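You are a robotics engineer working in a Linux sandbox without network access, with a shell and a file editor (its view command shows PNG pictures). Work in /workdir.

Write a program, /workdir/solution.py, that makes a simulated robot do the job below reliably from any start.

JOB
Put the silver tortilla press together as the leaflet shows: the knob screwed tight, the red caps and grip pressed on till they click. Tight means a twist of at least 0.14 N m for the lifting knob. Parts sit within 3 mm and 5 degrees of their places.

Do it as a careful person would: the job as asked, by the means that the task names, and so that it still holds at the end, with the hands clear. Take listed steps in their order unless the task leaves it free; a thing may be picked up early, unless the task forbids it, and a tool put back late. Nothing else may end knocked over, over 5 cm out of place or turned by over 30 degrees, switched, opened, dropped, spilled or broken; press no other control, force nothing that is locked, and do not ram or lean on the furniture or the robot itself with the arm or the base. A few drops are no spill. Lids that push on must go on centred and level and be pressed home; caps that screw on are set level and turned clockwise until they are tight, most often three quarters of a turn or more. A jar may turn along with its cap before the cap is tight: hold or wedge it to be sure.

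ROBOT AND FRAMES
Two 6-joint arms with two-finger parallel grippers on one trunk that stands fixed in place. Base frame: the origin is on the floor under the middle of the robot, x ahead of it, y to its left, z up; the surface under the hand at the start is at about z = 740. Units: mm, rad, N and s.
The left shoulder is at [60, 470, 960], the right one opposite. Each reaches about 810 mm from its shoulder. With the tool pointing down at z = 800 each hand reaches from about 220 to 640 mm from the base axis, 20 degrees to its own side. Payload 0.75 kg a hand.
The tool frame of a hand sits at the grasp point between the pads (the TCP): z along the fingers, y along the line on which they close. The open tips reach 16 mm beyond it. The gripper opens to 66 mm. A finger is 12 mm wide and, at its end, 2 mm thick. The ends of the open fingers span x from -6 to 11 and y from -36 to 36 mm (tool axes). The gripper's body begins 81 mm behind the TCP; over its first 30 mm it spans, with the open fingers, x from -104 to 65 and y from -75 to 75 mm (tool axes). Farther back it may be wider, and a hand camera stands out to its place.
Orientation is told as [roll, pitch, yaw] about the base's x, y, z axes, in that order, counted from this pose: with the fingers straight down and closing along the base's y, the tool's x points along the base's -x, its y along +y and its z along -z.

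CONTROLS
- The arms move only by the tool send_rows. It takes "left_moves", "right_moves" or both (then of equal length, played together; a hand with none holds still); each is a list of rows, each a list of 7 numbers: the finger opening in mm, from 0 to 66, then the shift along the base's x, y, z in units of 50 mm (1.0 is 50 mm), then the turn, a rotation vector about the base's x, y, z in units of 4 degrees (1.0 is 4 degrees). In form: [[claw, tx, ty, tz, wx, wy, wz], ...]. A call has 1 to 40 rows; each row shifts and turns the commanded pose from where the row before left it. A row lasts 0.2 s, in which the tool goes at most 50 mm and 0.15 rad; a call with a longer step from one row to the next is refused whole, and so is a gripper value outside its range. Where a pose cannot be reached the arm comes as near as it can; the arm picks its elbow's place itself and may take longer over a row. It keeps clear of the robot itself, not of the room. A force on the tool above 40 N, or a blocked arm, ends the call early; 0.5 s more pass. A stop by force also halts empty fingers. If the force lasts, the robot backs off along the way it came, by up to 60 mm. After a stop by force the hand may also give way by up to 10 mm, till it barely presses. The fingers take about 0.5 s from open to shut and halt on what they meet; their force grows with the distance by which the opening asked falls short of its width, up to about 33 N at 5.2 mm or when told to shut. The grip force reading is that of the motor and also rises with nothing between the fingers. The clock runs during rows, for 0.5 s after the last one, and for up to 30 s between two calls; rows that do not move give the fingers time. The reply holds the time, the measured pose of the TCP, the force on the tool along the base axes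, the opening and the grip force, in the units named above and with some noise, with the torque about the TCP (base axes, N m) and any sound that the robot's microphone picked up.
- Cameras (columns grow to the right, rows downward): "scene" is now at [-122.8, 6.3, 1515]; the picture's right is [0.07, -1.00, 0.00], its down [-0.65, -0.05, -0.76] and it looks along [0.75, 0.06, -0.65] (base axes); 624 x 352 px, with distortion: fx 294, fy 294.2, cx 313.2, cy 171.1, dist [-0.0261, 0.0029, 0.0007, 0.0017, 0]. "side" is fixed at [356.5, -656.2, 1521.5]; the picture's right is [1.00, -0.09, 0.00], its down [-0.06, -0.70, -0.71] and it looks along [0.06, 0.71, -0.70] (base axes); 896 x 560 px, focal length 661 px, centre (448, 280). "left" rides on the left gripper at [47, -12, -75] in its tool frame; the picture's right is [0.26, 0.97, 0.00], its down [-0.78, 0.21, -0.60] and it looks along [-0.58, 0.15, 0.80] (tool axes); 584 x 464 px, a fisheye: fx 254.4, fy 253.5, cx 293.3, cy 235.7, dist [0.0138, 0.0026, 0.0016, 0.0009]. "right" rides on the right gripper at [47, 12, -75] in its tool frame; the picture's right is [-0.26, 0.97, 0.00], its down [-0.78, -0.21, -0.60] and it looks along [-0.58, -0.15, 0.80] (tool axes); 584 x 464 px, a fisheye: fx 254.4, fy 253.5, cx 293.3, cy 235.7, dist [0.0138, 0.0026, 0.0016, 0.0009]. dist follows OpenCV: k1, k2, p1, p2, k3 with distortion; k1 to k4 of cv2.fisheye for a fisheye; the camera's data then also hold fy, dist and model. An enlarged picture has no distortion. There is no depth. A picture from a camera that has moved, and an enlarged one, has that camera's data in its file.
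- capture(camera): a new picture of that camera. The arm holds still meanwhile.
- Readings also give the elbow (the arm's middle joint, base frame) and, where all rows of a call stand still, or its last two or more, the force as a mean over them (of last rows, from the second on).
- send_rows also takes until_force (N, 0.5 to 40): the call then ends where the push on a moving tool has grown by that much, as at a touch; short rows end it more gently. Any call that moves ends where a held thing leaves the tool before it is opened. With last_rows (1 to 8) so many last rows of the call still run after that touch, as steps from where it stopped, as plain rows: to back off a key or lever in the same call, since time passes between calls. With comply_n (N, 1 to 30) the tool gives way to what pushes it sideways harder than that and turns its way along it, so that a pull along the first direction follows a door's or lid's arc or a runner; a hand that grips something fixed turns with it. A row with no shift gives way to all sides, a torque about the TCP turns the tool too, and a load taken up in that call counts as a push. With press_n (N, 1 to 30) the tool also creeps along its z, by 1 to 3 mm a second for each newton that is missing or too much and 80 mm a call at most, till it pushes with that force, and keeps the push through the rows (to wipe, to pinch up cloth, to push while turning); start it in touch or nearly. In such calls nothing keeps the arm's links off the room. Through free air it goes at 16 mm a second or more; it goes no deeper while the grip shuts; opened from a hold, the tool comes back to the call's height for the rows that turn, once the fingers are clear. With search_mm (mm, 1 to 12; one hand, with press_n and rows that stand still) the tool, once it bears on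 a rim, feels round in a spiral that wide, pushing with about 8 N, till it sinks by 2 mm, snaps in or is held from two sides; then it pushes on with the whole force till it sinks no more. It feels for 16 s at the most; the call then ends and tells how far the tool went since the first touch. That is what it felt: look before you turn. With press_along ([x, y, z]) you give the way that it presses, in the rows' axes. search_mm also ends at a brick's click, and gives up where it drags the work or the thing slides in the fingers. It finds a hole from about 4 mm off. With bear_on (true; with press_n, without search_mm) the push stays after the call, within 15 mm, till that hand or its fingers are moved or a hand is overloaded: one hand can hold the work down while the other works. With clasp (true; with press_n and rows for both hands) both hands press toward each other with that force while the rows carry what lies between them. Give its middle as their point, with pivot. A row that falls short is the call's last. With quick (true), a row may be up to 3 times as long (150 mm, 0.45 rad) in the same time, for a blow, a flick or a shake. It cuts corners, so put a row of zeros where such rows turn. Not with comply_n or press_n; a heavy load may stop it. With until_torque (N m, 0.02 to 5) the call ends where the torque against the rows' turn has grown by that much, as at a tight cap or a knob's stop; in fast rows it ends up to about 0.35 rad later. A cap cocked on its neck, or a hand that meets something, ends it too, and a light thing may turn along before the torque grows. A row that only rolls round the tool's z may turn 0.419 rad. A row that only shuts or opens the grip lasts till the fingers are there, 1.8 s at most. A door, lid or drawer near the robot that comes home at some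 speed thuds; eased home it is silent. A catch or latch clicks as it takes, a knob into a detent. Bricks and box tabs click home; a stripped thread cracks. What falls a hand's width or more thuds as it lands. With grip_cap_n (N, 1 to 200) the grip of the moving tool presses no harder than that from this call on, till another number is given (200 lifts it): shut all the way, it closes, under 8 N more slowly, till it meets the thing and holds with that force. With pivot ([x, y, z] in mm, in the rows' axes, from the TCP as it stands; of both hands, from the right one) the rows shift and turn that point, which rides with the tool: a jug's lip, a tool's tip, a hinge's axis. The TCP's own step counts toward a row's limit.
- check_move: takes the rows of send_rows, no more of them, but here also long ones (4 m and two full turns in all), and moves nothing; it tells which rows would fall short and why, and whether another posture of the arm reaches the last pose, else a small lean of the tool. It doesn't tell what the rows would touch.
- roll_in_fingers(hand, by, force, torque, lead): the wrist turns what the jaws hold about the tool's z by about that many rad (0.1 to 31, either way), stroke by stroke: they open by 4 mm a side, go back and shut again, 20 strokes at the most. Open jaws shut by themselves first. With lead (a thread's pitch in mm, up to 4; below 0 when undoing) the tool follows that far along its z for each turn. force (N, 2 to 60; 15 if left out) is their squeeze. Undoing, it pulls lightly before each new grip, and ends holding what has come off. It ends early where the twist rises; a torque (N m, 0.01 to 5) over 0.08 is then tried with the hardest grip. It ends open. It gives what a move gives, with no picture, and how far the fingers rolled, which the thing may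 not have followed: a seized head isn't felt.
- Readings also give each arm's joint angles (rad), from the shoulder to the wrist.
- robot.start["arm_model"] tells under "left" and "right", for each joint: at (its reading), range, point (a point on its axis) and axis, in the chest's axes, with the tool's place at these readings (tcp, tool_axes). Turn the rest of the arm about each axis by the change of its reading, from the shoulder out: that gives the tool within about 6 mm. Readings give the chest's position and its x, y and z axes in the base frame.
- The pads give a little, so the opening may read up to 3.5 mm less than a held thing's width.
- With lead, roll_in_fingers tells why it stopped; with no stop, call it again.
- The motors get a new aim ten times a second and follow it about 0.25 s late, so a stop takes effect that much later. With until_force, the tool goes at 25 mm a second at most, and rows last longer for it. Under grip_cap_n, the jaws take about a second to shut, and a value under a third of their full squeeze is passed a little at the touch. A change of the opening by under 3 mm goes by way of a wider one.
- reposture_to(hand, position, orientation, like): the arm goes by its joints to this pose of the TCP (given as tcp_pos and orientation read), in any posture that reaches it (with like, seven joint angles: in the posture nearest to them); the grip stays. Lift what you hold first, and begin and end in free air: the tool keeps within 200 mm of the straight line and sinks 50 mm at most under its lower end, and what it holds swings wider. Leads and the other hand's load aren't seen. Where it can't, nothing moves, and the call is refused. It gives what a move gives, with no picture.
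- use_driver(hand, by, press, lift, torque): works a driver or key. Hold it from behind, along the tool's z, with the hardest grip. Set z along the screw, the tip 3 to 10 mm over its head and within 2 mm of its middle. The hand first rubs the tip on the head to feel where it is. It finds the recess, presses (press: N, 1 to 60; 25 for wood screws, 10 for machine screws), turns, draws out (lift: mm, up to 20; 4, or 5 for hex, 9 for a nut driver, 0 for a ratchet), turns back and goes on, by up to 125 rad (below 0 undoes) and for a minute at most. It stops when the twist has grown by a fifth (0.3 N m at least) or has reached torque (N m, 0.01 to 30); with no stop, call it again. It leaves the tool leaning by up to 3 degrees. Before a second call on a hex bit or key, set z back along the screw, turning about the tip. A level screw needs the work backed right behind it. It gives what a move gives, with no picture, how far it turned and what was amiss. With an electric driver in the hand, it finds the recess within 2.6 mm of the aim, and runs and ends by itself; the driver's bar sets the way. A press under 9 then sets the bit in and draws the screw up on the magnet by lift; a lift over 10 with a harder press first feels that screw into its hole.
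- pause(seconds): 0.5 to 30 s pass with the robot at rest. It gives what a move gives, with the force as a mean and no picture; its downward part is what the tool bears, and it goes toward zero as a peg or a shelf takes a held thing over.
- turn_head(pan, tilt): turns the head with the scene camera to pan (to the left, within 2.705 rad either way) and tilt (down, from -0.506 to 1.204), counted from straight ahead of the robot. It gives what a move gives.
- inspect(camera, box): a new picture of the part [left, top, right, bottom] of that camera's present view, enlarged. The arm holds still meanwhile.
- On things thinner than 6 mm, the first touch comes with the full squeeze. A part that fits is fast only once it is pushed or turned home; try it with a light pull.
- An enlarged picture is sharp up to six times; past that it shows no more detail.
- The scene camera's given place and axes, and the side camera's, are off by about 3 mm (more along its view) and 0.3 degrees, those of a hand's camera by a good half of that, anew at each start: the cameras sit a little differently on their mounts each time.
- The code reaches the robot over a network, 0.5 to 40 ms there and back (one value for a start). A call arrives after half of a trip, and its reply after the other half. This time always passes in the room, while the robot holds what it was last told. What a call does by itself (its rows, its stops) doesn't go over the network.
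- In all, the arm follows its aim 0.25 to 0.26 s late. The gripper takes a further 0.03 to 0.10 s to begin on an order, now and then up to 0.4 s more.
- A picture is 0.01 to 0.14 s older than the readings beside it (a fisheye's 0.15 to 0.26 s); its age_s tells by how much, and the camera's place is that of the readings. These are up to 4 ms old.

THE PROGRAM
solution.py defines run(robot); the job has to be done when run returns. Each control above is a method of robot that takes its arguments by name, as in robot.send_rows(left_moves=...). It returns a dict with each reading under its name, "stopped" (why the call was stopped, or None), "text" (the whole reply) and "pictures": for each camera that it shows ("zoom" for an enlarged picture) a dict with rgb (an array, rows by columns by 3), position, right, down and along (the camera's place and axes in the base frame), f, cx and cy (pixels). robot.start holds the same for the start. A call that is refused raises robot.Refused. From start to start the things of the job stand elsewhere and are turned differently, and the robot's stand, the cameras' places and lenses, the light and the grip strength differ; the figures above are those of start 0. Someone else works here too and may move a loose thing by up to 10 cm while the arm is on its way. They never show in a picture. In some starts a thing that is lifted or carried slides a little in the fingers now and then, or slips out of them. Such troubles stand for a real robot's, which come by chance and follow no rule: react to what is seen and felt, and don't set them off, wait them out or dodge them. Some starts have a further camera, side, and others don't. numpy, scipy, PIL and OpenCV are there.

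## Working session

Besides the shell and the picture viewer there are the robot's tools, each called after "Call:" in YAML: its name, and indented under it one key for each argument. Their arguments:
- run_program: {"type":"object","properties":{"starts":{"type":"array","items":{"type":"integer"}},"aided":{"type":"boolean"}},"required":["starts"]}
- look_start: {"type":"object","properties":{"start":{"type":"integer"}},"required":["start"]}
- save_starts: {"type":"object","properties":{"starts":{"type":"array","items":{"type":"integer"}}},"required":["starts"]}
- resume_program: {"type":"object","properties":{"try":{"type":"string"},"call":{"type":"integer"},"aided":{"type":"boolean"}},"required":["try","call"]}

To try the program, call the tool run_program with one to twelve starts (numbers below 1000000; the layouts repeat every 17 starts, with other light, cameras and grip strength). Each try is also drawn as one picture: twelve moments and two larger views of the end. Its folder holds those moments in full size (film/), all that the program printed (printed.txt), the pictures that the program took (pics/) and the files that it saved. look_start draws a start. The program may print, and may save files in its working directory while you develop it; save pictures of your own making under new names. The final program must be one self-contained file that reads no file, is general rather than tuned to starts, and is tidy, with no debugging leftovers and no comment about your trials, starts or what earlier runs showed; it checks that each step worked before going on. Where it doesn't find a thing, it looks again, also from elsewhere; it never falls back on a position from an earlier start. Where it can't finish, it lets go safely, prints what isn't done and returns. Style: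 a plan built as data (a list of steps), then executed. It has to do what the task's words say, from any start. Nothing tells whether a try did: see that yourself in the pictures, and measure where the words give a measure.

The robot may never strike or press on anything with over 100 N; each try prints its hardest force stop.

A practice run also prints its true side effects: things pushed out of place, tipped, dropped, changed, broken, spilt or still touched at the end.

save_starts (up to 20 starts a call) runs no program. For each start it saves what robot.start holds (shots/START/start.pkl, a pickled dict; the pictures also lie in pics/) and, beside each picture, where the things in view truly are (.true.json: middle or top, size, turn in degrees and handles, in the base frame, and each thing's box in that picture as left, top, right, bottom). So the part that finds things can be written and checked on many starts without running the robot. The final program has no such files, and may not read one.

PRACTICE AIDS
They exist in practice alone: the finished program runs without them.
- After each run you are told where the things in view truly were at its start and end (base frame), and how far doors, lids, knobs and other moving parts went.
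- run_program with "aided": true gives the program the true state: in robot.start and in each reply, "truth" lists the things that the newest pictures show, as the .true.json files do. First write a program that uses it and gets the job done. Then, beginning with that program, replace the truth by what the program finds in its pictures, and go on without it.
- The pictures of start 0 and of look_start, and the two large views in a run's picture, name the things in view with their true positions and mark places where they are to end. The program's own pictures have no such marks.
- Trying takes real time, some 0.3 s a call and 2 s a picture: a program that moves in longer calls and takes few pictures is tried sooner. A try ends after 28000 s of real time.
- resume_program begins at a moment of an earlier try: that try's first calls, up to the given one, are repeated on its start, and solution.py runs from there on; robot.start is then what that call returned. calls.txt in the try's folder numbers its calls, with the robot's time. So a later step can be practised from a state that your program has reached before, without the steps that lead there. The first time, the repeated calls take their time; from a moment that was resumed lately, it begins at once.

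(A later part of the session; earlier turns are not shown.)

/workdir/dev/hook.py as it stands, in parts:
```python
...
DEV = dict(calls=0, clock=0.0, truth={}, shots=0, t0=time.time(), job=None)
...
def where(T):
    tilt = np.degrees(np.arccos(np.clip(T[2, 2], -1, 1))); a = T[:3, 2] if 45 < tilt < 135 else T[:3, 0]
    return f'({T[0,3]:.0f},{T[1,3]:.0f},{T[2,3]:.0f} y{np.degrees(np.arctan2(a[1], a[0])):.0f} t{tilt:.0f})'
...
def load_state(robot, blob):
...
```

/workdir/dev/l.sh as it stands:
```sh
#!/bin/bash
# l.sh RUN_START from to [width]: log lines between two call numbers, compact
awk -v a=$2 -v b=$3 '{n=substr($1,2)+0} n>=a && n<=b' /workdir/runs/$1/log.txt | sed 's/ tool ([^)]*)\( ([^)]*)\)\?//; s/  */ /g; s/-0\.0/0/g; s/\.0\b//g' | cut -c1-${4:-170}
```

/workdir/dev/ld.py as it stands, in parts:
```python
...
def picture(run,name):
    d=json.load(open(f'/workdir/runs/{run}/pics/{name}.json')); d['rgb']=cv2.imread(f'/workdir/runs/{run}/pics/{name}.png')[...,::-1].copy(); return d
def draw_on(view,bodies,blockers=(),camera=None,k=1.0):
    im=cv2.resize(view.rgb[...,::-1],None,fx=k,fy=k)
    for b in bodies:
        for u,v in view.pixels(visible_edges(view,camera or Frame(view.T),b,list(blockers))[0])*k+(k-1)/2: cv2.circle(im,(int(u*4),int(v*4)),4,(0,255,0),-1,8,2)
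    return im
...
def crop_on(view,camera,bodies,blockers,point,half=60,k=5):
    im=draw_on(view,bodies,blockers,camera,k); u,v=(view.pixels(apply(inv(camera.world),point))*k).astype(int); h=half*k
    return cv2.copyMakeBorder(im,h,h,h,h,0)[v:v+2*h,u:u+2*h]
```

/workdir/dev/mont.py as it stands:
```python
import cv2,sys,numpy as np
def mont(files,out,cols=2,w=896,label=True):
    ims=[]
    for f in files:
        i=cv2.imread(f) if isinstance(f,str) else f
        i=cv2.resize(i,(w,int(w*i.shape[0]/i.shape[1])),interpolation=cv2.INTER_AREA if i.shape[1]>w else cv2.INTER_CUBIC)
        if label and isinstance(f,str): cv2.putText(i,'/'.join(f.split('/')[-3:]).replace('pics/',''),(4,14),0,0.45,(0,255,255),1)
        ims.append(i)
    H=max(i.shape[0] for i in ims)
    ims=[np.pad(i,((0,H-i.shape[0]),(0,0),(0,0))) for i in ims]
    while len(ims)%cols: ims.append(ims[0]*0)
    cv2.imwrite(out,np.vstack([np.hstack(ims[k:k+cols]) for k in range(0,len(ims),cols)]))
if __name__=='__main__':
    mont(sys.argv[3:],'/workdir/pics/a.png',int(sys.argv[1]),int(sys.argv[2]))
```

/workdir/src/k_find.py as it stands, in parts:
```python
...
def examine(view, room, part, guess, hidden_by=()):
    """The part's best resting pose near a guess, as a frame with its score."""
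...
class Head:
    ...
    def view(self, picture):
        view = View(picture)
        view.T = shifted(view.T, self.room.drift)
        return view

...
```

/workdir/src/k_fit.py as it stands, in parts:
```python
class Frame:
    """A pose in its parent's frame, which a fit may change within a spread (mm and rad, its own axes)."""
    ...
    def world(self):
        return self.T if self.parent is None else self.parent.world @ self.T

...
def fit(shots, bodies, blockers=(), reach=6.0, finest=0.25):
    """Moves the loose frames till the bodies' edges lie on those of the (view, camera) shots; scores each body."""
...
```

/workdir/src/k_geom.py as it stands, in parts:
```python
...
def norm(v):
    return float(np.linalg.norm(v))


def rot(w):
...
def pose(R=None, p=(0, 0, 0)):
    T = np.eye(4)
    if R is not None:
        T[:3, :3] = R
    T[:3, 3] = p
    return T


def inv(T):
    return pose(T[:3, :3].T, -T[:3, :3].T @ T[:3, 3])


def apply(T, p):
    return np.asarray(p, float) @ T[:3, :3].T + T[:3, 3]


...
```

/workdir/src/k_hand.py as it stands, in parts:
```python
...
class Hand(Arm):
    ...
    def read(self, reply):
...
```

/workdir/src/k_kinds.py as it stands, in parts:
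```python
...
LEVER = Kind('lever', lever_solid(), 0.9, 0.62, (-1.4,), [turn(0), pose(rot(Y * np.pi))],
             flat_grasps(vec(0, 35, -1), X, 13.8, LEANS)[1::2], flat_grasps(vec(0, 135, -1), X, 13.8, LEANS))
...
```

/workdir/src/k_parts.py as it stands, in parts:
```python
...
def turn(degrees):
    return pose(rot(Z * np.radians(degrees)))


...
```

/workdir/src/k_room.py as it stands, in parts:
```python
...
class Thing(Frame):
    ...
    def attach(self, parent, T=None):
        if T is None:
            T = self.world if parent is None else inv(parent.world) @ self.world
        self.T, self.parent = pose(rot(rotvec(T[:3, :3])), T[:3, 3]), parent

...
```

```bash
cd /workdir && ls runs/044_start48/pics | grep png | grep -E 'scene|zoom' | tr '\n' ' ' | cut -c1-3000; cat src/k_cam.py
```

```text
000_scene.png 009_scene.png 010_zoom.png 011_zoom.png 012_zoom.png 013_zoom.png 014_zoom.png 015_zoom.png 016_zoom.png 018_zoom.png 020_zoom.png 022_zoom.png 023_zoom.png 024_zoom.png 025_zoom.png 026_zoom.png 027_zoom.png 028_zoom.png 030_zoom.png 031_zoom.png 033_zoom.png 073_scene.png 074_zoom.png 075_zoom.png 076_zoom.png 077_zoom.png 078_zoom.png 079_zoom.png 080_zoom.png 081_zoom.png 082_zoom.png 083_zoom.png 084_zoom.png 085_zoom.png 086_zoom.png 087_zoom.png 088_zoom.png 089_zoom.png 090_zoom.png 1000_zoom.png 1001_zoom.png 1002_zoom.png 1003_zoom.png 1004_zoom.png 1005_zoom.png 1006_zoom.png 1007_zoom.png 1008_zoom.png 1010_scene.png 1011_zoom.png 1012_zoom.png 1013_zoom.png 1014_zoom.png 1015_zoom.png 1016_zoom.png 1017_zoom.png 1018_zoom.png 1019_zoom.png 1020_zoom.png 1021_zoom.png 1022_zoom.png 1023_zoom.png 1024_zoom.png 1025_zoom.png 1026_zoom.png 1053_scene.png 1054_zoom.png 1055_zoom.png 1056_zoom.png 1057_zoom.png 1058_zoom.png 1059_zoom.png 1060_zoom.png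 1061_zoom.png 1062_zoom.png 1063_zoom.png 1064_zoom.png 1065_zoom.png 1066_zoom.png 1067_zoom.png 1068_zoom.png 1069_zoom.png 1070_zoom.png 1071_zoom.png 1072_zoom.png 1073_zoom.png 1074_zoom.png 1076_scene.png 1077_zoom.png 1078_zoom.png 1079_zoom.png 1080_zoom.png 1081_zoom.png 1082_zoom.png 1083_zoom.png 1084_zoom.png 1085_zoom.png 1086_zoom.png 1087_zoom.png 1088_zoom.png 1089_zoom.png 1090_zoom.png 1091_zoom.png 1092_zoom.png 1094_scene.png 1095_zoom.png 1096_zoom.png 1097_zoom.png 1098_zoom.png 1099_zoom.png 1100_zoom.png 1101_zoom.png 1102_zoom.png 1103_zoom.png 1104_zoom.png 1105_zoom.png 1106_zoom.png 1107_zoom.png 1108_zoom.png 1109_zoom.png 1110_zoom.png 264_scene.png 265_zoom.png 266_zoom.png 267_zoom.png 268_zoom.png 269_zoom.png 270_zoom.png 271_zoom.png 272_zoom.png 273_zoom.png 274_zoom.png 727_scene.png 728_zoom.png 729_zoom.png 730_zoom.png 731_zoom.png 732_zoom.png 733_zoom.png 734_zoom.png 735_zoom.png 736_zoom.png 737_zoom.png 738_zoom.png 739_zoom.png 740_zoom.png 741_zoom.png 742_zoom.png 743_zoom.png 744_zoom.png 745_zoom.png 746_zoom.png 747_zoom.png 748_zoom.png 750_scene.png 751_zoom.png 752_zoom.png 753_zoom.png 754_zoom.png 755_zoom.png 756_zoom.png 757_zoom.png 758_zoom.png 759_zoom.png 760_zoom.png 761_zoom.png 762_zoom.png 763_zoom.png 764_zoom.png 765_zoom.png 766_zoom.png 768_scene.png 769_zoom.png 770_zoom.png 771_zoom.png 772_zoom.png 773_zoom.png 774_zoom.png 775_zoom.png 776_zoom.png 777_zoom.png 778_zoom.png 779_zoom.png 780_zoom.png 781_zoom.png 782_zoom.png 783_zoom.png 784_zoom.png 798_scene.png 799_zoom.png 800_zoom.png 801_zoom.png 802_zoom.png 803_zoom.png 804_zoom.png 805_zoom.png 806_zoom.png 807_zoom.png 808_zoom.png 809_zoom.png 810_zoom.png 811_zoom.png 812_zoom.png 813_zoom.png 814_zoom.png 815_zoom.png 816_zoom.png 817_zoom.png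 818_zoom.png 819_zoom.png 821_scene.png 822_zoom.png 823_zoom.png 824_zoom.png 825_zoom.png 826_zoom.png 827_zoom.png 828_zoom.png 829_zoom.png 830_zoom.png 831_zoom.png 832_zoom.png 833_zoom.png 834_zo
class View:
    """A picture with its camera: projects points of the base frame and casts rays."""

    def __init__(self, pic):
        self.rgb = pic['rgb']
        self.height, self.width = self.rgb.shape[:2]
        u, _, vt = np.linalg.svd(np.column_stack([pic['right'], pic['down'], pic['along']]))
        self.T = pose(u @ vt, pic['position'])
        self.f = vec(pic['f'], pic.get('fy', pic['f']))
        self.c = vec(pic['cx'], pic['cy']) - 0.5
        self.model = pic.get('model') if pic.get('dist') is not None else None
        self.dist = np.array(pic['dist'], float) if self.model else None
        self.levels = {}

    def level(self, n, tone='any'):
        """The picture halved n times, as colours with the dark tones spread or as the strength of one tone."""
        if (n, tone) not in self.levels:
            if n:
                image = cv2.pyrDown(self.level(n - 1, tone))
            elif tone == 'red':
                c = self.level(0)
                image = 1.5 * np.clip(c[..., 0] - np.maximum(c[..., 1], c[..., 2]), 0, 90)
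            elif tone == 'dark':
                image = -1.5 * self.level(0).max(-1)
            else:
                image = 16 * np.sqrt(cv2.GaussianBlur(self.rgb.astype(np.float32), (0, 0), 0.8) + 8)
            self.levels[n, tone] = image
        return self.levels[n, tone]

    def edge_maps(self, n, tone):
        """For sixteen directions of an edge's normal, how much each pixel of a level looks like such an edge."""
        if ('edges', n, tone) not in self.levels:
            image = self.level(n, tone)
            gx, gy = (np.atleast_3d(cv2.Sobel(image, -1, k, 1 - k) / 8) for k in (1, 0))
            slopes = [np.cos(a) * gx + np.sin(a) * gy for a in np.arange(16, dtype=np.float32) * np.float32(np.pi / 8)]
            sizes = [np.linalg.norm(g, axis=-1) for g in slopes[:8]]
            maps = []
            for k, slope in enumerate(slopes):
                clean = np.maximum(sizes[k % 8] - 1.2 * sizes[(k + 4) % 8], 0) ** 2
                clean *= tone == 'any' or slope[..., 0] < 0
                edge = clean / (clean + (25.0 if tone == 'any' else 100.0))
                maps.append(cv2.GaussianBlur(edge, (0, 0), 0.8) - 0.8 * cv2.GaussianBlur(edge, (0, 0), 5))
            self.levels['edges', n, tone] = np.array(maps)
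        return self.levels['edges', n, tone]

    def pixels(self, q):
        """Pixels of points given in the camera's frame."""
        if self.model == 'fisheye':
            r = np.hypot(q[..., 0], q[..., 1]) + 1e-9
            t = np.arctan2(r, q[..., 2])
            k, t2 = self.dist, t * t
            xy = q[..., :2] * (t * (1 + t2 * (k[0] + t2 * (k[1] + t2 * (k[2] + t2 * k[3])))) / r)[..., None]
        else:
            xy = q[..., :2] / np.maximum(q[..., 2:], 1e-3)
            if self.model:
                k1, k2, p1, p2, k3 = self.dist
                x, y = xy[..., 0], xy[..., 1]
                r2 = np.minimum(x * x + y * y, 4.0)
                g = 1 + r2 * (k1 + r2 * (k2 + r2 * k3))
                xy = np.stack([x * g + 2 * p1 * x * y + p2 * (r2 + 2 * x * x),
                               y * g + p1 * (r2 + 2 * y * y) + 2 * p2 * x * y], -1)
        return xy * self.f + self.c

    def project(self, p):
        return self.pixels(apply(inv(self.T), p))

    def rays(self, uv):
        xy = (np.asarray(uv, float) - self.c) / self.f
        if self.model == 'fisheye':
            td = np.linalg.norm(xy, axis=-1, keepdims=True) + 1e-9
            k, t = self.dist, td
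            for _ in range(6):
                t2 = t * t
                t = td / (1 + t2 * (k[0] + t2 * (k[1] + t2 * (k[2] + t2 * k[3]))))
            q = np.concatenate([xy / td * np.sin(t), np.cos(t)], -1)
        else:
            q = np.concatenate([xy, np.ones(xy.shape[:-1] + (1,))], -1)
            for _ in range(6 if self.model else 0):
                q[..., :2] += xy - (self.pixels(q) - self.c) / self.f
        return unit(q) @ self.T[:3, :3].T

    def on_level(self, uv, z):
        d = self.rays(uv)
        return self.T[:3, 3] + d * ((z - self.T[2, 3]) / d[..., 2])[..., None]

    def inside(self, uv, margin=0):
        lit = self.model != 'fisheye' or np.linalg.norm(uv - self.c, axis=-1) < self.width / 2 - 6 - margin
        return lit & (uv >= margin).all(-1) & (uv <= vec(self.width, self.height) - 1 - margin).all(-1)

    def sample(self, image, uv):
        uv = uv.astype(np.float32)
        return cv2.remap(image, uv[..., 0], uv[..., 1], cv2.INTER_LINEAR, borderMode=cv2.BORDER_REPLICATE)
```

```bash
cd /workdir && P=runs/044_start48/pics; python dev/mont.py 2 640 $P/727_scene.png $P/728_zoom.png $P/729_zoom.png $P/730_zoom.png
```

```text
(no output)
```

View /workdir/pics/a.png

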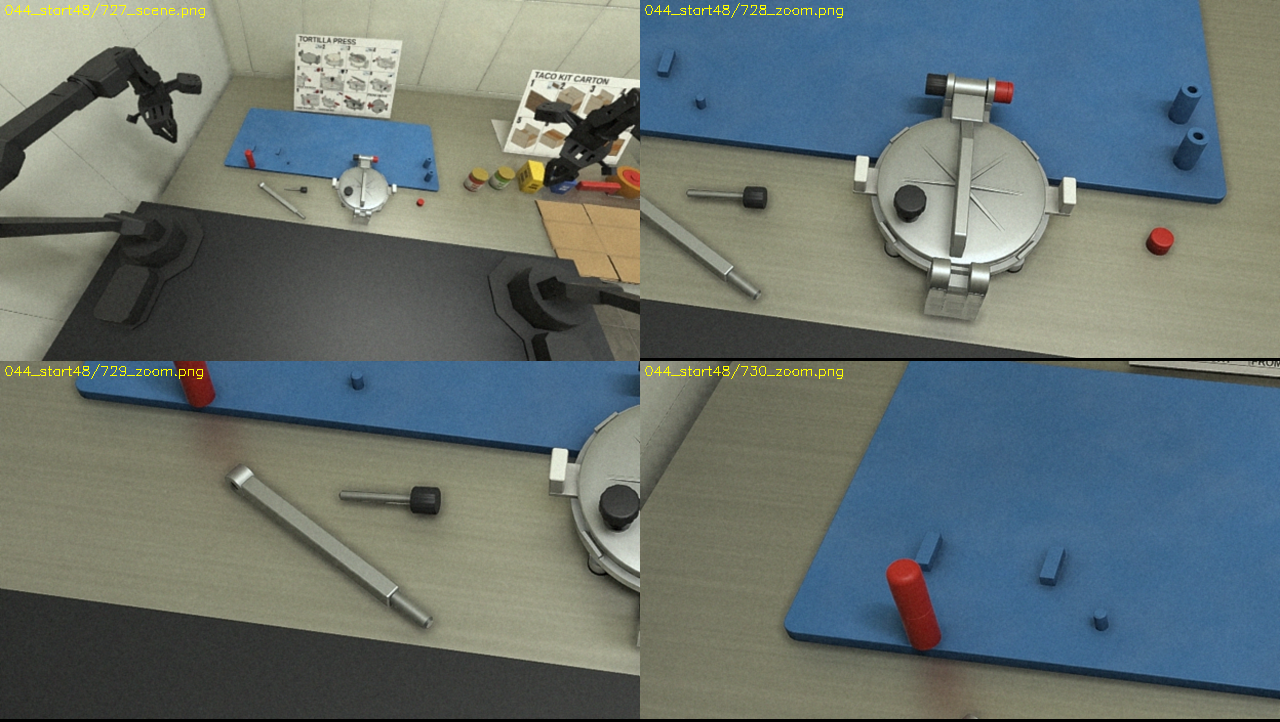

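```bash
cd /workdir && cat > dev/t20.py <<'E'
exec(open('/workdir/dev/ld.py').read())
run='044_start48'
job=load_state(None,open(f'/workdir/runs/{run}/tr_664.pk','rb').read()); DEV['job']=job
room=job.room; lever=room.parts[3]
for h in job.hands: h.held=None
R=rot(Z*np.radians(150))@rot(X*np.radians(-1.4))
lever.attach(None,pose(R,(340,293,751)))
v=job.head.view(picture(run,'729_zoom'))
print(v.f, room.drift)
b=examine(v,room,lever,lever.T)
print(b.score,b.count,where(b.T), b.T[:3,3])
g=Frame(lever.T,solid=LEVER.solid)
cv2.imwrite('/workdir/pics/a.png',np.vstack([draw_on(v,[g],k=1.5),draw_on(v,[b],k=1.5)]))
E
python dev/t20.py; cat /tmp/f1.txt /tmp/f2.txt | grep -E '^==|!!!' | cut -c1-60
```

```text
[1103.2 1103.2] [-1.3  0.1  0. ]
0.43015629231987135 233.10000000000002 (341,294,749 y148 t1) [341.3 293.6 749.2]
== 9: cpu 51 sim 759 looks 163  | R grip(356,129,-4) s48 c0.
```

View /workdir/pics/a.png

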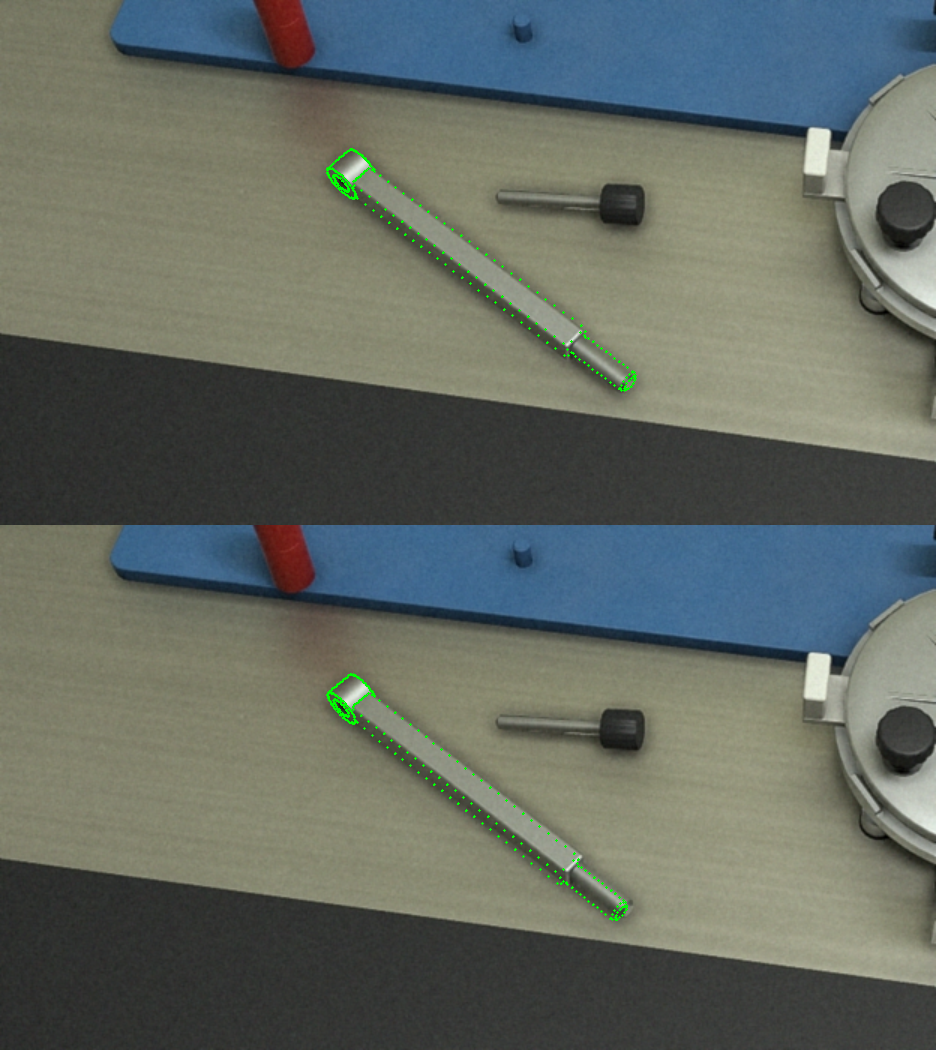

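```bash
cd /workdir && cat >> dev/t20.py <<'E'
cam=Frame(v.T); scale=v.f[0]/norm(lever.middle-v.T[:3,3]); print('scale',scale)
ims=[]
for reach in (4,2,1.5,1.0):
  for dy in (-0.5,0,0.5):
    T=lever.T@turn(dy)
    centre = Frame(pose(None, apply(T, LEVER.solid.centre)), (5, 5, 0.7, 0.02, 0.02, 0.15))
    body = Frame(inv(centre.T) @ T, parent=centre, solid=LEVER.solid)
    ms=fit([(v,cam)],[body],[],reach,0.5/scale)
    print(reach,dy,round(body.score,2),body.count,where(body.world),body.world[:3,3])
ims.append(crop_on(v,cam,[body],[],lever.middle,110,4))
ims.append(crop_on(v,cam,[],[],lever.middle,110,4))
cv2.imwrite('/workdir/pics/a.png',np.hstack(ims))
E
python dev/t20.py
```

```text
[1103.2 1103.2] [-1.3  0.1  0. ]
0.43015629231987135 233.10000000000002 (341,294,749 y148 t1) [341.3 293.6 749.2]
scale 1.2455339203145006
4 -0.5 0.42 234.1 (340,293,751 y149 t2) [340.  292.7 751.3]
4 0 0.43 233.10000000000002 (341,294,749 y148 t1) [341.3 293.5 749.3]
4 0.5 0.42 233.10000000000002 (341,293,749 y148 t1) [341.2 293.5 749.5]
2 -0.5 0.43 233.10000000000002 (341,294,749 y148 t0) [341.3 293.6 749.2]
2 0 0.42 234.1 (340,293,751 y149 t2) [339.9 292.7 751.3]
2 0.5 0.37 233.10000000000002 (340,293,751 y151 t1) [340.  293.2 750.6]
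1.5 -0.5 0.42 234.1 (340,293,751 y149 t1) [340.4 293.  750.6]
1.5 0 0.46 234.1 (340,293,751 y149 t1) [339.8 292.9 751. ]
1.5 0.5 0.38 232.1 (341,294,749 y151 t0) [341.  293.8 749.1]
1.0 -0.5 0.46 234.1 (340,293,751 y149 t1) [339.8 292.9 751. ]
1.0 0 0.46 234.1 (340,293,751 y149 t1) [339.8 292.9 751. ]
1.0 0.5 0.38 233.10000000000002 (341,294,749 y151 t0) [341.  293.8 749. ]
```

View /workdir/pics/a.png

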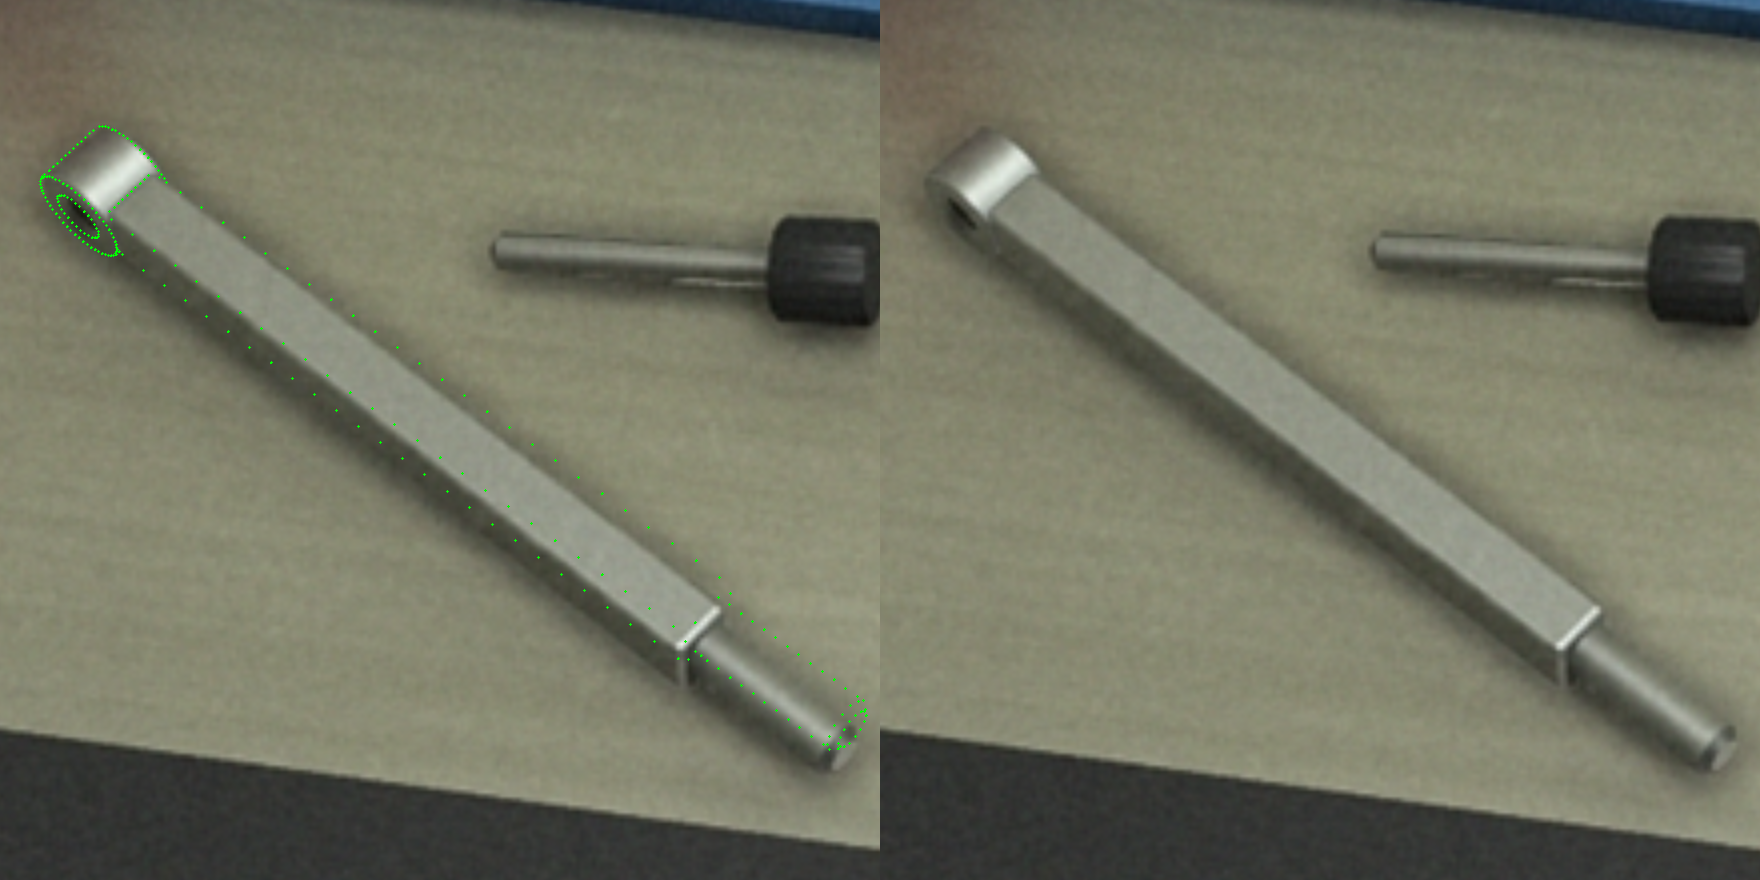

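```bash
cd /workdir && dev/l.sh 044_start43 535 650 300; ls runs/044_start43/ov | tail -12; ls runs/044_start43/*.pk | tail -20 | tr '\n' ' '
```

```text
[537 717/1740] look l 3 ok pin:0.84/136 (-1 0.5 -0.8) 
[539 719/1742] pinched w20.5 off (-0.3 -2.7 0.1 0.2 -0.1 -0.1)
[542 722/1748] look l 3 ok pin:0.75/102 (-1.2 1.5 -0.5) slip(-1 0 -0.2 -0.6 -0.5 -2.2)
[543 725/1751] ! send_rows stopped: stopped in row 9 (left hand): the held thing left the tool; the commanded pose is now the measured one heard: None 
[543 725/1751] TROUBLE the left hand fell short (stopped in row 9 (left hand): the held thing left the tool; the commanded pose is now the measured one) @ slip_in bring come_in go travel carry_out
[560 732/1778] survey base(361,9,747 y-92 t7) lever(495,572,771 y-180 t2) pin(515,-157,756 y165 t83) pin(434,-133,756 y-17 t83) grip(354,367,740 y-15 t0) knob(294,175,755 y90 t91) cap(475,-231,740 y60 t0) cap(556,-32,752 y0 t0) drift (-4.7 5.9 0)
[565 744/1793] look lr 32 ok base:0.56/505 upper:0.61/625 lower:0.63/247 (1.3 -2 4.5) 
[565 744/1793] over; misfits upper(0.5 0.3) lower(0.6 0.5)
[569 752/1802] look r 32 FAIL pin:0.06/57 (0 0 0) 
[569 752/1802] TROUBLE the pin is not where it should be @ slip_in bring fetch clear park picks glance look
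[594 757/1866] survey base(360,8,747 y-93 t7) lever(494,571,771 y-180 t2) pin(515,-157,756 y166 t83) pin(434,256,756 y-141 t83) grip(353,367,740 y-15 t0) knob(293,175,755 y90 t91) cap(475,-232,740 y60 t0) cap(555,-33,752 y0 t0) drift (-5.5 5.2 0)
[599 782/1878] look lr 32 ok base:0.57/527 upper:0.64/629 lower:0.63/221 (0.8 -1.2 3.8) 
[599 782/1878] over; misfits upper(0.4 0.2) lower(0.5 0.6)
[600 790/1885] take right pin (514,-157,756 y166 t83) s-90 c0.3
[603 793/1890] look r 32 FAIL pin:0.19/85 (0 0 0) 
[603 793/1890] TROUBLE the pin is not where it should be @ slip_in bring fetch clear park hop pick take approach look
[614 798/1911] survey base(360,8,747 y-93 t7) lever(493,571,771 y-180 t2) pin(514,-155,756 y168 t83) pin(433,255,756 y-141 t83) grip(353,366,740 y-15 t0) knob(292,174,755 y90 t91) cap(474,-232,740 y60 t0) cap(554,-33,752 y0 t0) drift (-6.1 4.6 0)
[619 809/1924] look lr 32 ok base:0.56/567 upper:0.64/657 lower:0.67/237 (0.6 -0.6 3.3) 
[619 809/1924] over; misfits upper(0.5 0.2) lower(0.6 0.6)
[620 818/1931] take right pin (514,-156,756 y168 t83) s-90 c0.3
[623 821/1935] look r 32 FAIL pin:0.09/96 (0 0 0) 
[623 821/1935] TROUBLE the pin is not where it should be @ slip_in bring fetch clear park hop pick take approach look
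[634 825/1954] survey base(359,7,747 y-92 t7) lever(493,570,771 y-180 t2) pin(511,-165,756 y160 t83) pin(433,255,756 y-141 t83) grip(352,366,740 y-15 t0) knob(292,174,755 y90 t91) cap(474,-233,740 y60 t0) cap(554,-34,752 y0 t0) drift (-6.6 4.2 0)
[639 836/1966] look lr 32 ok base:0.56/582 upper:0.64/658 lower:0.68/210 (0.5 -0.3 3) 
[639 836/1966] over; misfits upper(0.5 0.2) lower(0.9 0.5)
[640 844/1973] take right pin (511,-166,756 y160 t83) s-90 c0.3
[643 847/1977] look r 32 FAIL pin:0.08/110 (0 0 0) 
[643 847/1977] TROUBLE the pin is not where it should be @ slip_in bring fetch clear park hop pick take approach look
0529.jpg
0534.jpg
0537.jpg
0542.jpg
0565.jpg
0569.jpg
0599.jpg
0603.jpg
0619.jpg
0623.jpg
0639.jpg
0643.jpg
runs/044_start43/calls.pk runs/044_start43/lk_433_32.pk runs/044_start43/lk_474_15.pk runs/044_start43/lk_494_32.pk runs/044_start43/lk_529_15.pk runs/044_start43/lk_565_32.pk runs/044_start43/lk_569_32.pk runs/044_start43/lk_599_32.pk runs/044_start43/lk_603_32.pk runs/044_start43/lk_619_32.pk runs/044_start43/lk_623_32.pk runs/044_start43/lk_639_32.pk runs/044_start43/lk_643_32.pk runs/044_start43/tr_120.pk runs/044_start43/tr_318.pk runs/044_start43/tr_543.pk runs/044_start43/tr_569.pk runs/044_start43/tr_603.pk runs/044_start43/tr_623.pk runs/044_start43/tr_643.pk 
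```

```bash
cd /workdir && grep -E 'survey|put |take' runs/044_start43/log.txt | cut -c1-250 | head -40; ls runs/044_start43/pics | grep png | grep -E 'scene|zoom' | sort -n | awk -F_ '$1>560' | tr '\n' ' '
```

```text
[29 8/432]  survey base(577,206,753 y-90 t1) upper(574,-10,752 y-90 t1) lower(652,504,752 y92 t0) lever(499,566,770 y-180 t1) pin(515,-146,752 y4 t0) pin(454,-146,752 y-9 t0) grip(371,126,740 y2 t0) knob(345,-133,767 y-4 t180) cap(381,-38,740 y9 t0) 
[29 8/476]  take left grip (371,126,740 y2 t0) s0 c0.3
[41 99/504]  put (356,362,740 y-15 t0)
[56 118/542]  take right cap (378,-37,740 y9 t0) s0 c0.3
[69 132/565]  put (277,-157,740 y30 t0)
[79 142/584]  take right upper plate (572,-8,752 y-90 t1) s50 c1.4
[96 163/631]  take right upper plate (462,-23,751 y-65 t1) s30 c2.5
[112 194/668]  put (288,-272,740 y30 t0)
[120 206/694] TROUBLE the right hand fell short (stopped in row 5 (right hand): the force on the tool passed its limit at 43 N (the readings are from after the stop); the commanded pose is now the measured one) @ bring_near park hop put slide carry_o
[120 206/697]  put (317,-254,740 y-90 t0)
[131 224/736]  put (317,-254,740 y-90 t0)
[143 236/761]  put (317,-254,740 y-90 t0)
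[180 256/847]  survey base(575,210,753 y-90 t1) upper(312,-269,740 y-89 t0) lower(649,507,752 y92 t0) lever(497,570,770 y-180 t1) pin(513,-143,752 y8 t0) pin(452,-142,752 y-20 t0) grip(356,365,740 y-15 t0) knob(324,-62,767 y5 t180) cap(278,-156,740 y
[180 256/883]  take left knob (324,-62,767 y5 t180) s-135 c1.2
[199 304/952]  put (294,172,755 y90 t90)
[210 319/980]  take right cap (277,-156,740 y30 t0) s0 c0.3
[224 333/1002]  put (476,-233,740 y60 t0)
[234 344/1023]  take right cap (398,-184,740 y13 t1) s40 c0.8
[246 358/1044]  put (556,-33,752 y0 t0)
[258 370/1066]  take right pin (513,-141,752 y8 t0) s-60 c0.4
[270 388/1092]  put (296,87,744 y-90 t83)
[281 406/1117]  take left pin (297,88,744 y-90 t84) s75 c0.3
[295 421/1141]  put (238,228,744 y30 t83)
[305 433/1162]  take left base (574,212,753 y-90 t1) s-15 c0.3
[345 460/1322]  survey base(403,102,747 y-33 t7) upper(311,-267,740 y-89 t0) lower(648,509,752 y92 t0) lever(496,572,770 y-180 t1) pin(238,232,743 y29 t83) pin(451,-140,752 y-29 t0) grip(355,367,740 y-15 t0) knob(295,175,755 y90 t91) cap(477,-232,740
[345 460/1335]  take left base (403,102,747 y-33 t7) s30 c0.4
[381 534/1421]  survey base(417,104,752 y-42 t9) upper(311,-268,740 y-89 t0) lower(648,508,753 y92 t0) lever(496,571,770 y-180 t1) pin(238,231,743 y29 t83) pin(452,-141,752 y-40 t1) grip(356,367,740 y-15 t0) knob(295,174,755 y90 t91) cap(477,-232,740
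[381 534/1436]  take left base (417,104,752 y-42 t9) s30 c0.4
[414 578/1507]  survey base(362,8,747 y-92 t7) upper(310,-268,740 y-89 t0) lower(647,508,753 y92 t0) lever(495,571,770 y-180 t1) pin(238,231,743 y29 t83) pin(451,-141,752 y-30 t1) grip(355,366,740 y-15 t0) knob(294,174,755 y90 t91) cap(476,-232,740 y
[414 578/1508]  take left lower plate (647,508,753 y92 t0) s15 c0.5
[475 648/1617]  take right upper plate (310,-268,740 y-89 t0) s30 c1.6
[530 706/1725]  take left pin (237,232,743 y29 t83) s-75 c0.4
[560 732/1778]  survey base(361,9,747 y-92 t7) lever(495,572,771 y-180 t2) pin(515,-157,756 y165 t83) pin(434,-133,756 y-17 t83) grip(354,367,740 y-15 t0) knob(294,175,755 y90 t91) cap(475,-231,740 y60 t0) cap(556,-32,752 y0 t0) drift (-4.7 5.9 0.0)
[594 757/1866]  survey base(360,8,747 y-93 t7) lever(494,571,771 y-180 t2) pin(515,-157,756 y166 t83) pin(434,256,756 y-141 t83) grip(353,367,740 y-15 t0) knob(293,175,755 y90 t91) cap(475,-232,740 y60 t0) cap(555,-33,752 y0 t0) drift (-5.5 5.2 0.0)
[600 790/1885]  take right pin (514,-157,756 y166 t83) s-90 c0.3
[603 793/1890] TROUBLE the pin is not where it should be @ slip_in bring fetch clear park hop pick take approach look
[614 798/1911]  survey base(360,8,747 y-93 t7) lever(493,571,771 y-180 t2) pin(514,-155,756 y168 t83) pin(433,255,756 y-141 t83) grip(353,366,740 y-15 t0) knob(292,174,755 y90 t91) cap(474,-232,740 y60 t0) cap(554,-33,752 y0 t0) drift (-6.1 4.6 0.0)
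[620 818/1931]  take right pin (514,-156,756 y168 t83) s-90 c0.3
[623 821/1935] TROUBLE the pin is not where it should be @ slip_in bring fetch clear park hop pick take approach look
[634 825/1954]  survey base(359,7,747 y-92 t7) lever(493,570,771 y-180 t2) pin(511,-165,756 y160 t83) pin(433,255,756 y-141 t83) grip(352,366,740 y-15 t0) knob(292,174,755 y90 t91) cap(474,-233,740 y60 t0) cap(554,-34,752 y0 t0) drift (-6.6 4.2 0.0)
589_scene.png 590_zoom.png 591_zoom.png 592_zoom.png 593_zoom.png 594_zoom.png 595_zoom.png 596_zoom.png 597_zoom.png 598_zoom.png 599_zoom.png 611_scene.png 612_zoom.png 613_zoom.png 614_zoom.png 615_zoom.png 616_zoom.png 617_zoom.png 618_zoom.png 619_zoom.png 620_zoom.png 621_zoom.png 622_zoom.png 623_zoom.png 624_zoom.png 625_zoom.png 626_zoom.png 627_zoom.png 628_zoom.png 629_zoom.png 630_zoom.png 631_zoom.png 632_zoom.png 633_zoom.png 646_scene.png 647_zoom.png 648_zoom.png 649_zoom.png 650_zoom.png 651_zoom.png 652_zoom.png 653_zoom.png 654_zoom.png 666_scene.png 667_zoom.png 668_zoom.png 669_zoom.png 670_zoom.png 671_zoom.png 672_zoom.png 673_zoom.png 674_zoom.png 
```

```bash
cd /workdir && P=runs/044_start43/pics; python dev/mont.py 2 640 $P/589_scene.png $P/592_zoom.png $P/593_zoom.png $P/616_zoom.png $P/650_zoom.png runs/044_start43/ov/0603.jpg
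```

```text
(no output)
```

View /workdir/pics/a.png

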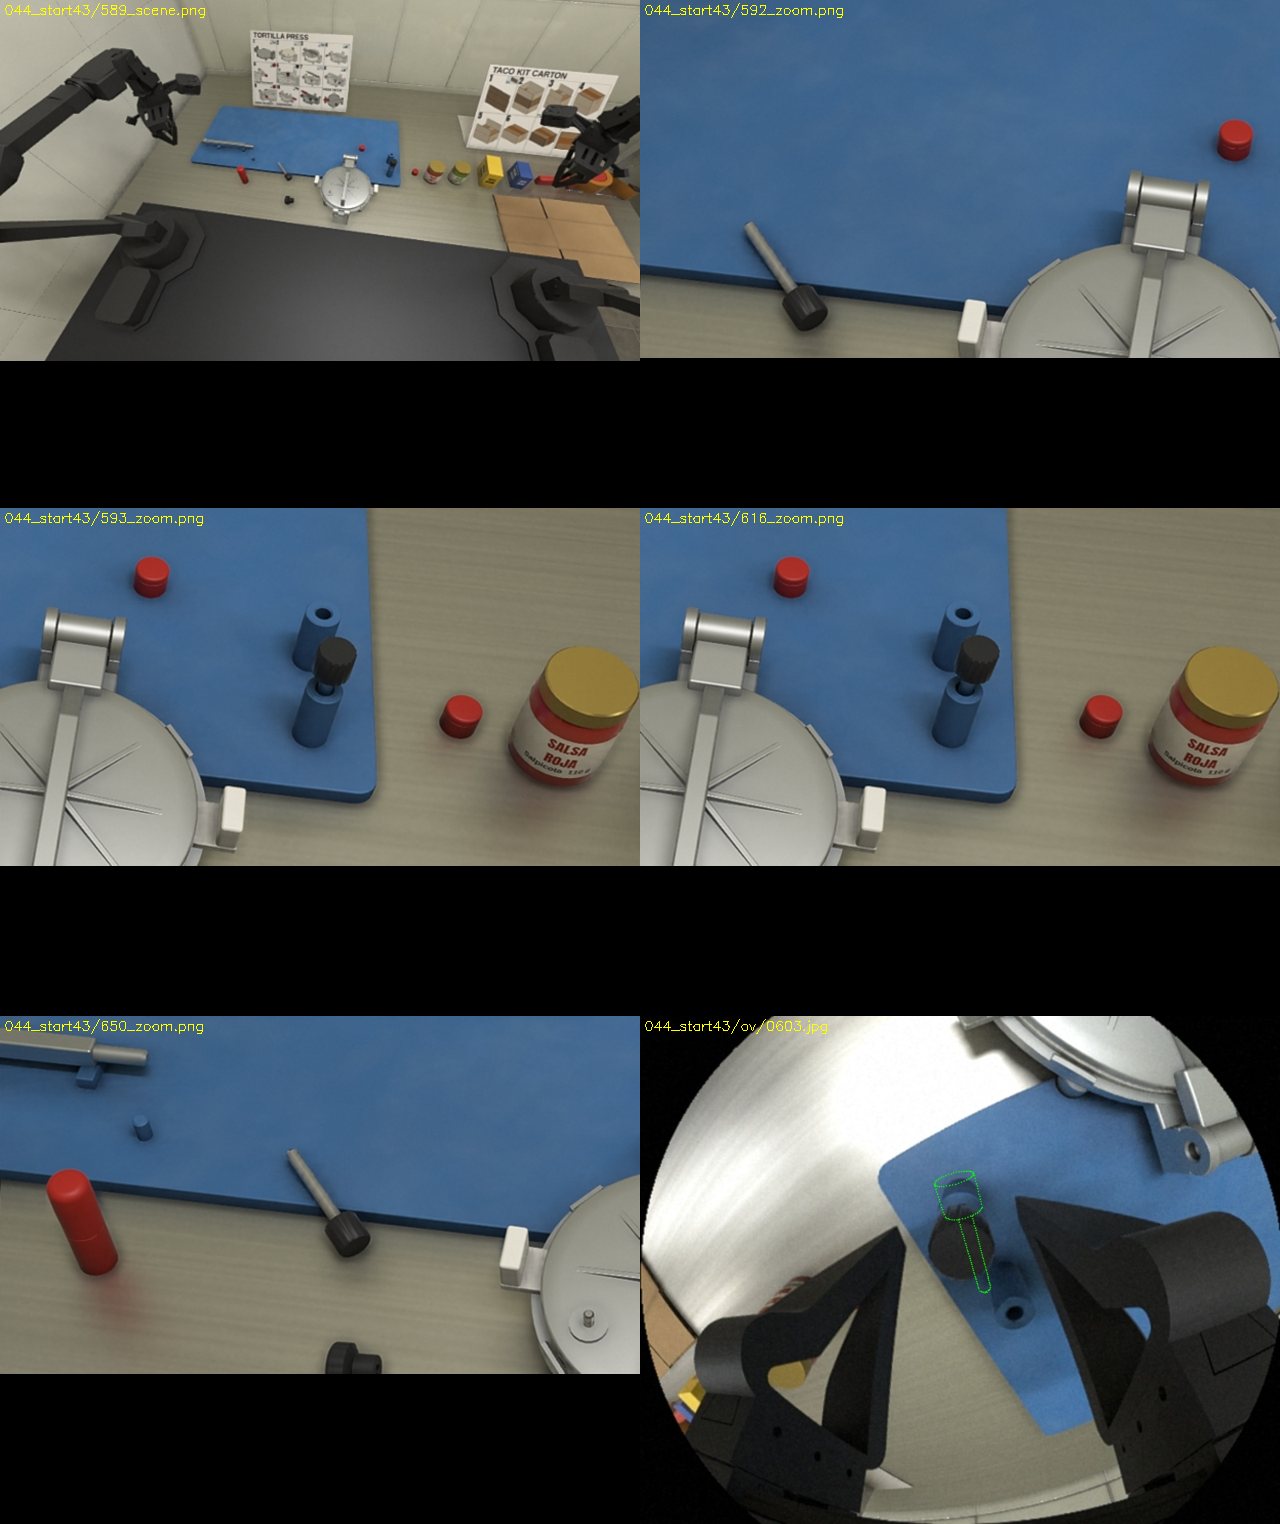

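```bash
cd /workdir && grep -E 'TROUBLE' runs/04[0-4]*/log.txt | grep -E 'left the tool|no longer' | sed 's/runs\///; s/\/log.txt//; s/the commanded pose.*one)//; s/fell short (stopped in row//' | cut -c1-200; ls -d runs/04[0-4]* | wc -l; grep -c . /dev/null; grep -h 'heard' runs/04[34]*/log.txt | sed 's/.*heard: //' | sort | uniq -c; cat /tmp/f1.txt /tmp/f2.txt | grep -E '^==|!!!' | cut -c1-160
```

```text
043_start11:[265 423/1159] TROUBLE the left hand  8 (left hand): the held thing left the tool;  @ bring_near haul_base slide carry_out
043_start13:[420 541/1489] TROUBLE the pin is no longer in the fingers @ slip_in insert look look
044_start43:[318 451/1195] TROUBLE the left hand  4 (left hand): the held thing left the tool;  @ bring_near haul_base slide carry_out
044_start43:[543 725/1751] TROUBLE the left hand  9 (left hand): the held thing left the tool;  @ slip_in bring come_in go travel carry_out
044_start47:[261 382/1125] TROUBLE the lower plate is no longer in the fingers @ lay_plate bring fetch pick look
044_start49:[166 249/727] TROUBLE the pin is no longer in the fingers @ bring_near park hop pick look
044_start50:[140 215/662] TROUBLE the right hand  6 (right hand): the held thing left the tool;  @ bring_near park hop pick slide carry_out
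34
0
     58 None 
     10 None OOR
      8 pop 
     43 snap 
== 0: cpu 53 sim 785 looks 170  | R cap(358,-180,-12) s0 c0.3 ->(355,-214,30) | R cap(460,-157,6) s0 c0.3 ->(295,-214,45) | R upper(570,-108,-90) s30 c2.2 drag(
== 1: cpu 46 sim 760 looks 165  | L grip(363,168,3) s48 c0.9 ->(344,319,-90 t90) | L knob(378,43,3) s0 c0.4 ->(284,220,-30) | R cap(379,-119,-5) s0 c0.3 ->(345,
== 9: cpu 51 sim 759 looks 163  | R grip(356,129,-4) s48 c0.9 ->(359,-286,120 t90) | R cap(365,-35,15) s0 c0.3 ->(420,-92,75) | L upper(554,-6,-90) s50 c1.2 dra
== 10: cpu 44 sim 766 looks 163  | L knob(470,22,8) s20 c0.3 ->(444,257,-75) | R cap(356,-88,7) s0 c0.3 ->(345,-204,45) | R upper(621,-135,2) s30 c4.4 drag(462,
```

```bash
cd /workdir && grep -E 'TROUBLE' runs/044*/log.txt | sed 's/runs\///; s/\/log.txt//; s/the commanded pose.*one)//; s/fell short (stopped in row//; s/044_start//' | cut -c1-190 | grep -v -E '^(48|35|43)'
```

```text
34:[36 88/471] TROUBLE the cap is not where it should be @ bring_near park hop pick take approach look
34:[117 181/706] TROUBLE the right hand finds no free way @ bring_near park hop put go travel
34:[825 1146/2458] TROUBLE the cap has not clicked home @ press_on
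34:[884 1234/2601] TROUBLE the grip is not where it should be @ press_on bring fetch hop pick look
36:[41 94/456] TROUBLE the left hand cannot reach so far @ bring_near park hop put go travel
36:[816 1132/2332] TROUBLE the right hand  3 (right hand): the force on the tool passed its limit at 41 N (the readings are from after the stop);  @ press_on bring fetch pick take approach s
37:[367 509/1365] TROUBLE the pin is not where it should be @ slip_in bring come_in call_other look look
37:[459 630/1574] TROUBLE the cap is not where it should be @ press_on bring fetch pick look
45:[703 998/2099] TROUBLE the cap has slid too far in the fingers @ press_on bring come_in
45:[795 1109/2308] TROUBLE the cap has not clicked home @ press_on
47:[261 382/1125] TROUBLE the lower plate is no longer in the fingers @ lay_plate bring fetch pick look
49:[166 249/727] TROUBLE the pin is no longer in the fingers @ bring_near park hop pick look
49:[539 670/1602] TROUBLE the left hand cannot follow a straight way @ slip_in insert thrust push slide
49:[992 1304/2624] TROUBLE the cap has not clicked home @ press_on
50:[140 215/662] TROUBLE the right hand  6 (right hand): the held thing left the tool;  @ bring_near park hop pick slide carry_out
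50:[203 292/848] TROUBLE the pin is not where it should be @ bring_near park hop pick take approach look
50:[1028 1340/2595] TROUBLE the right hand fell short (out of reach) @ press_on insert steer slide carry_out
```

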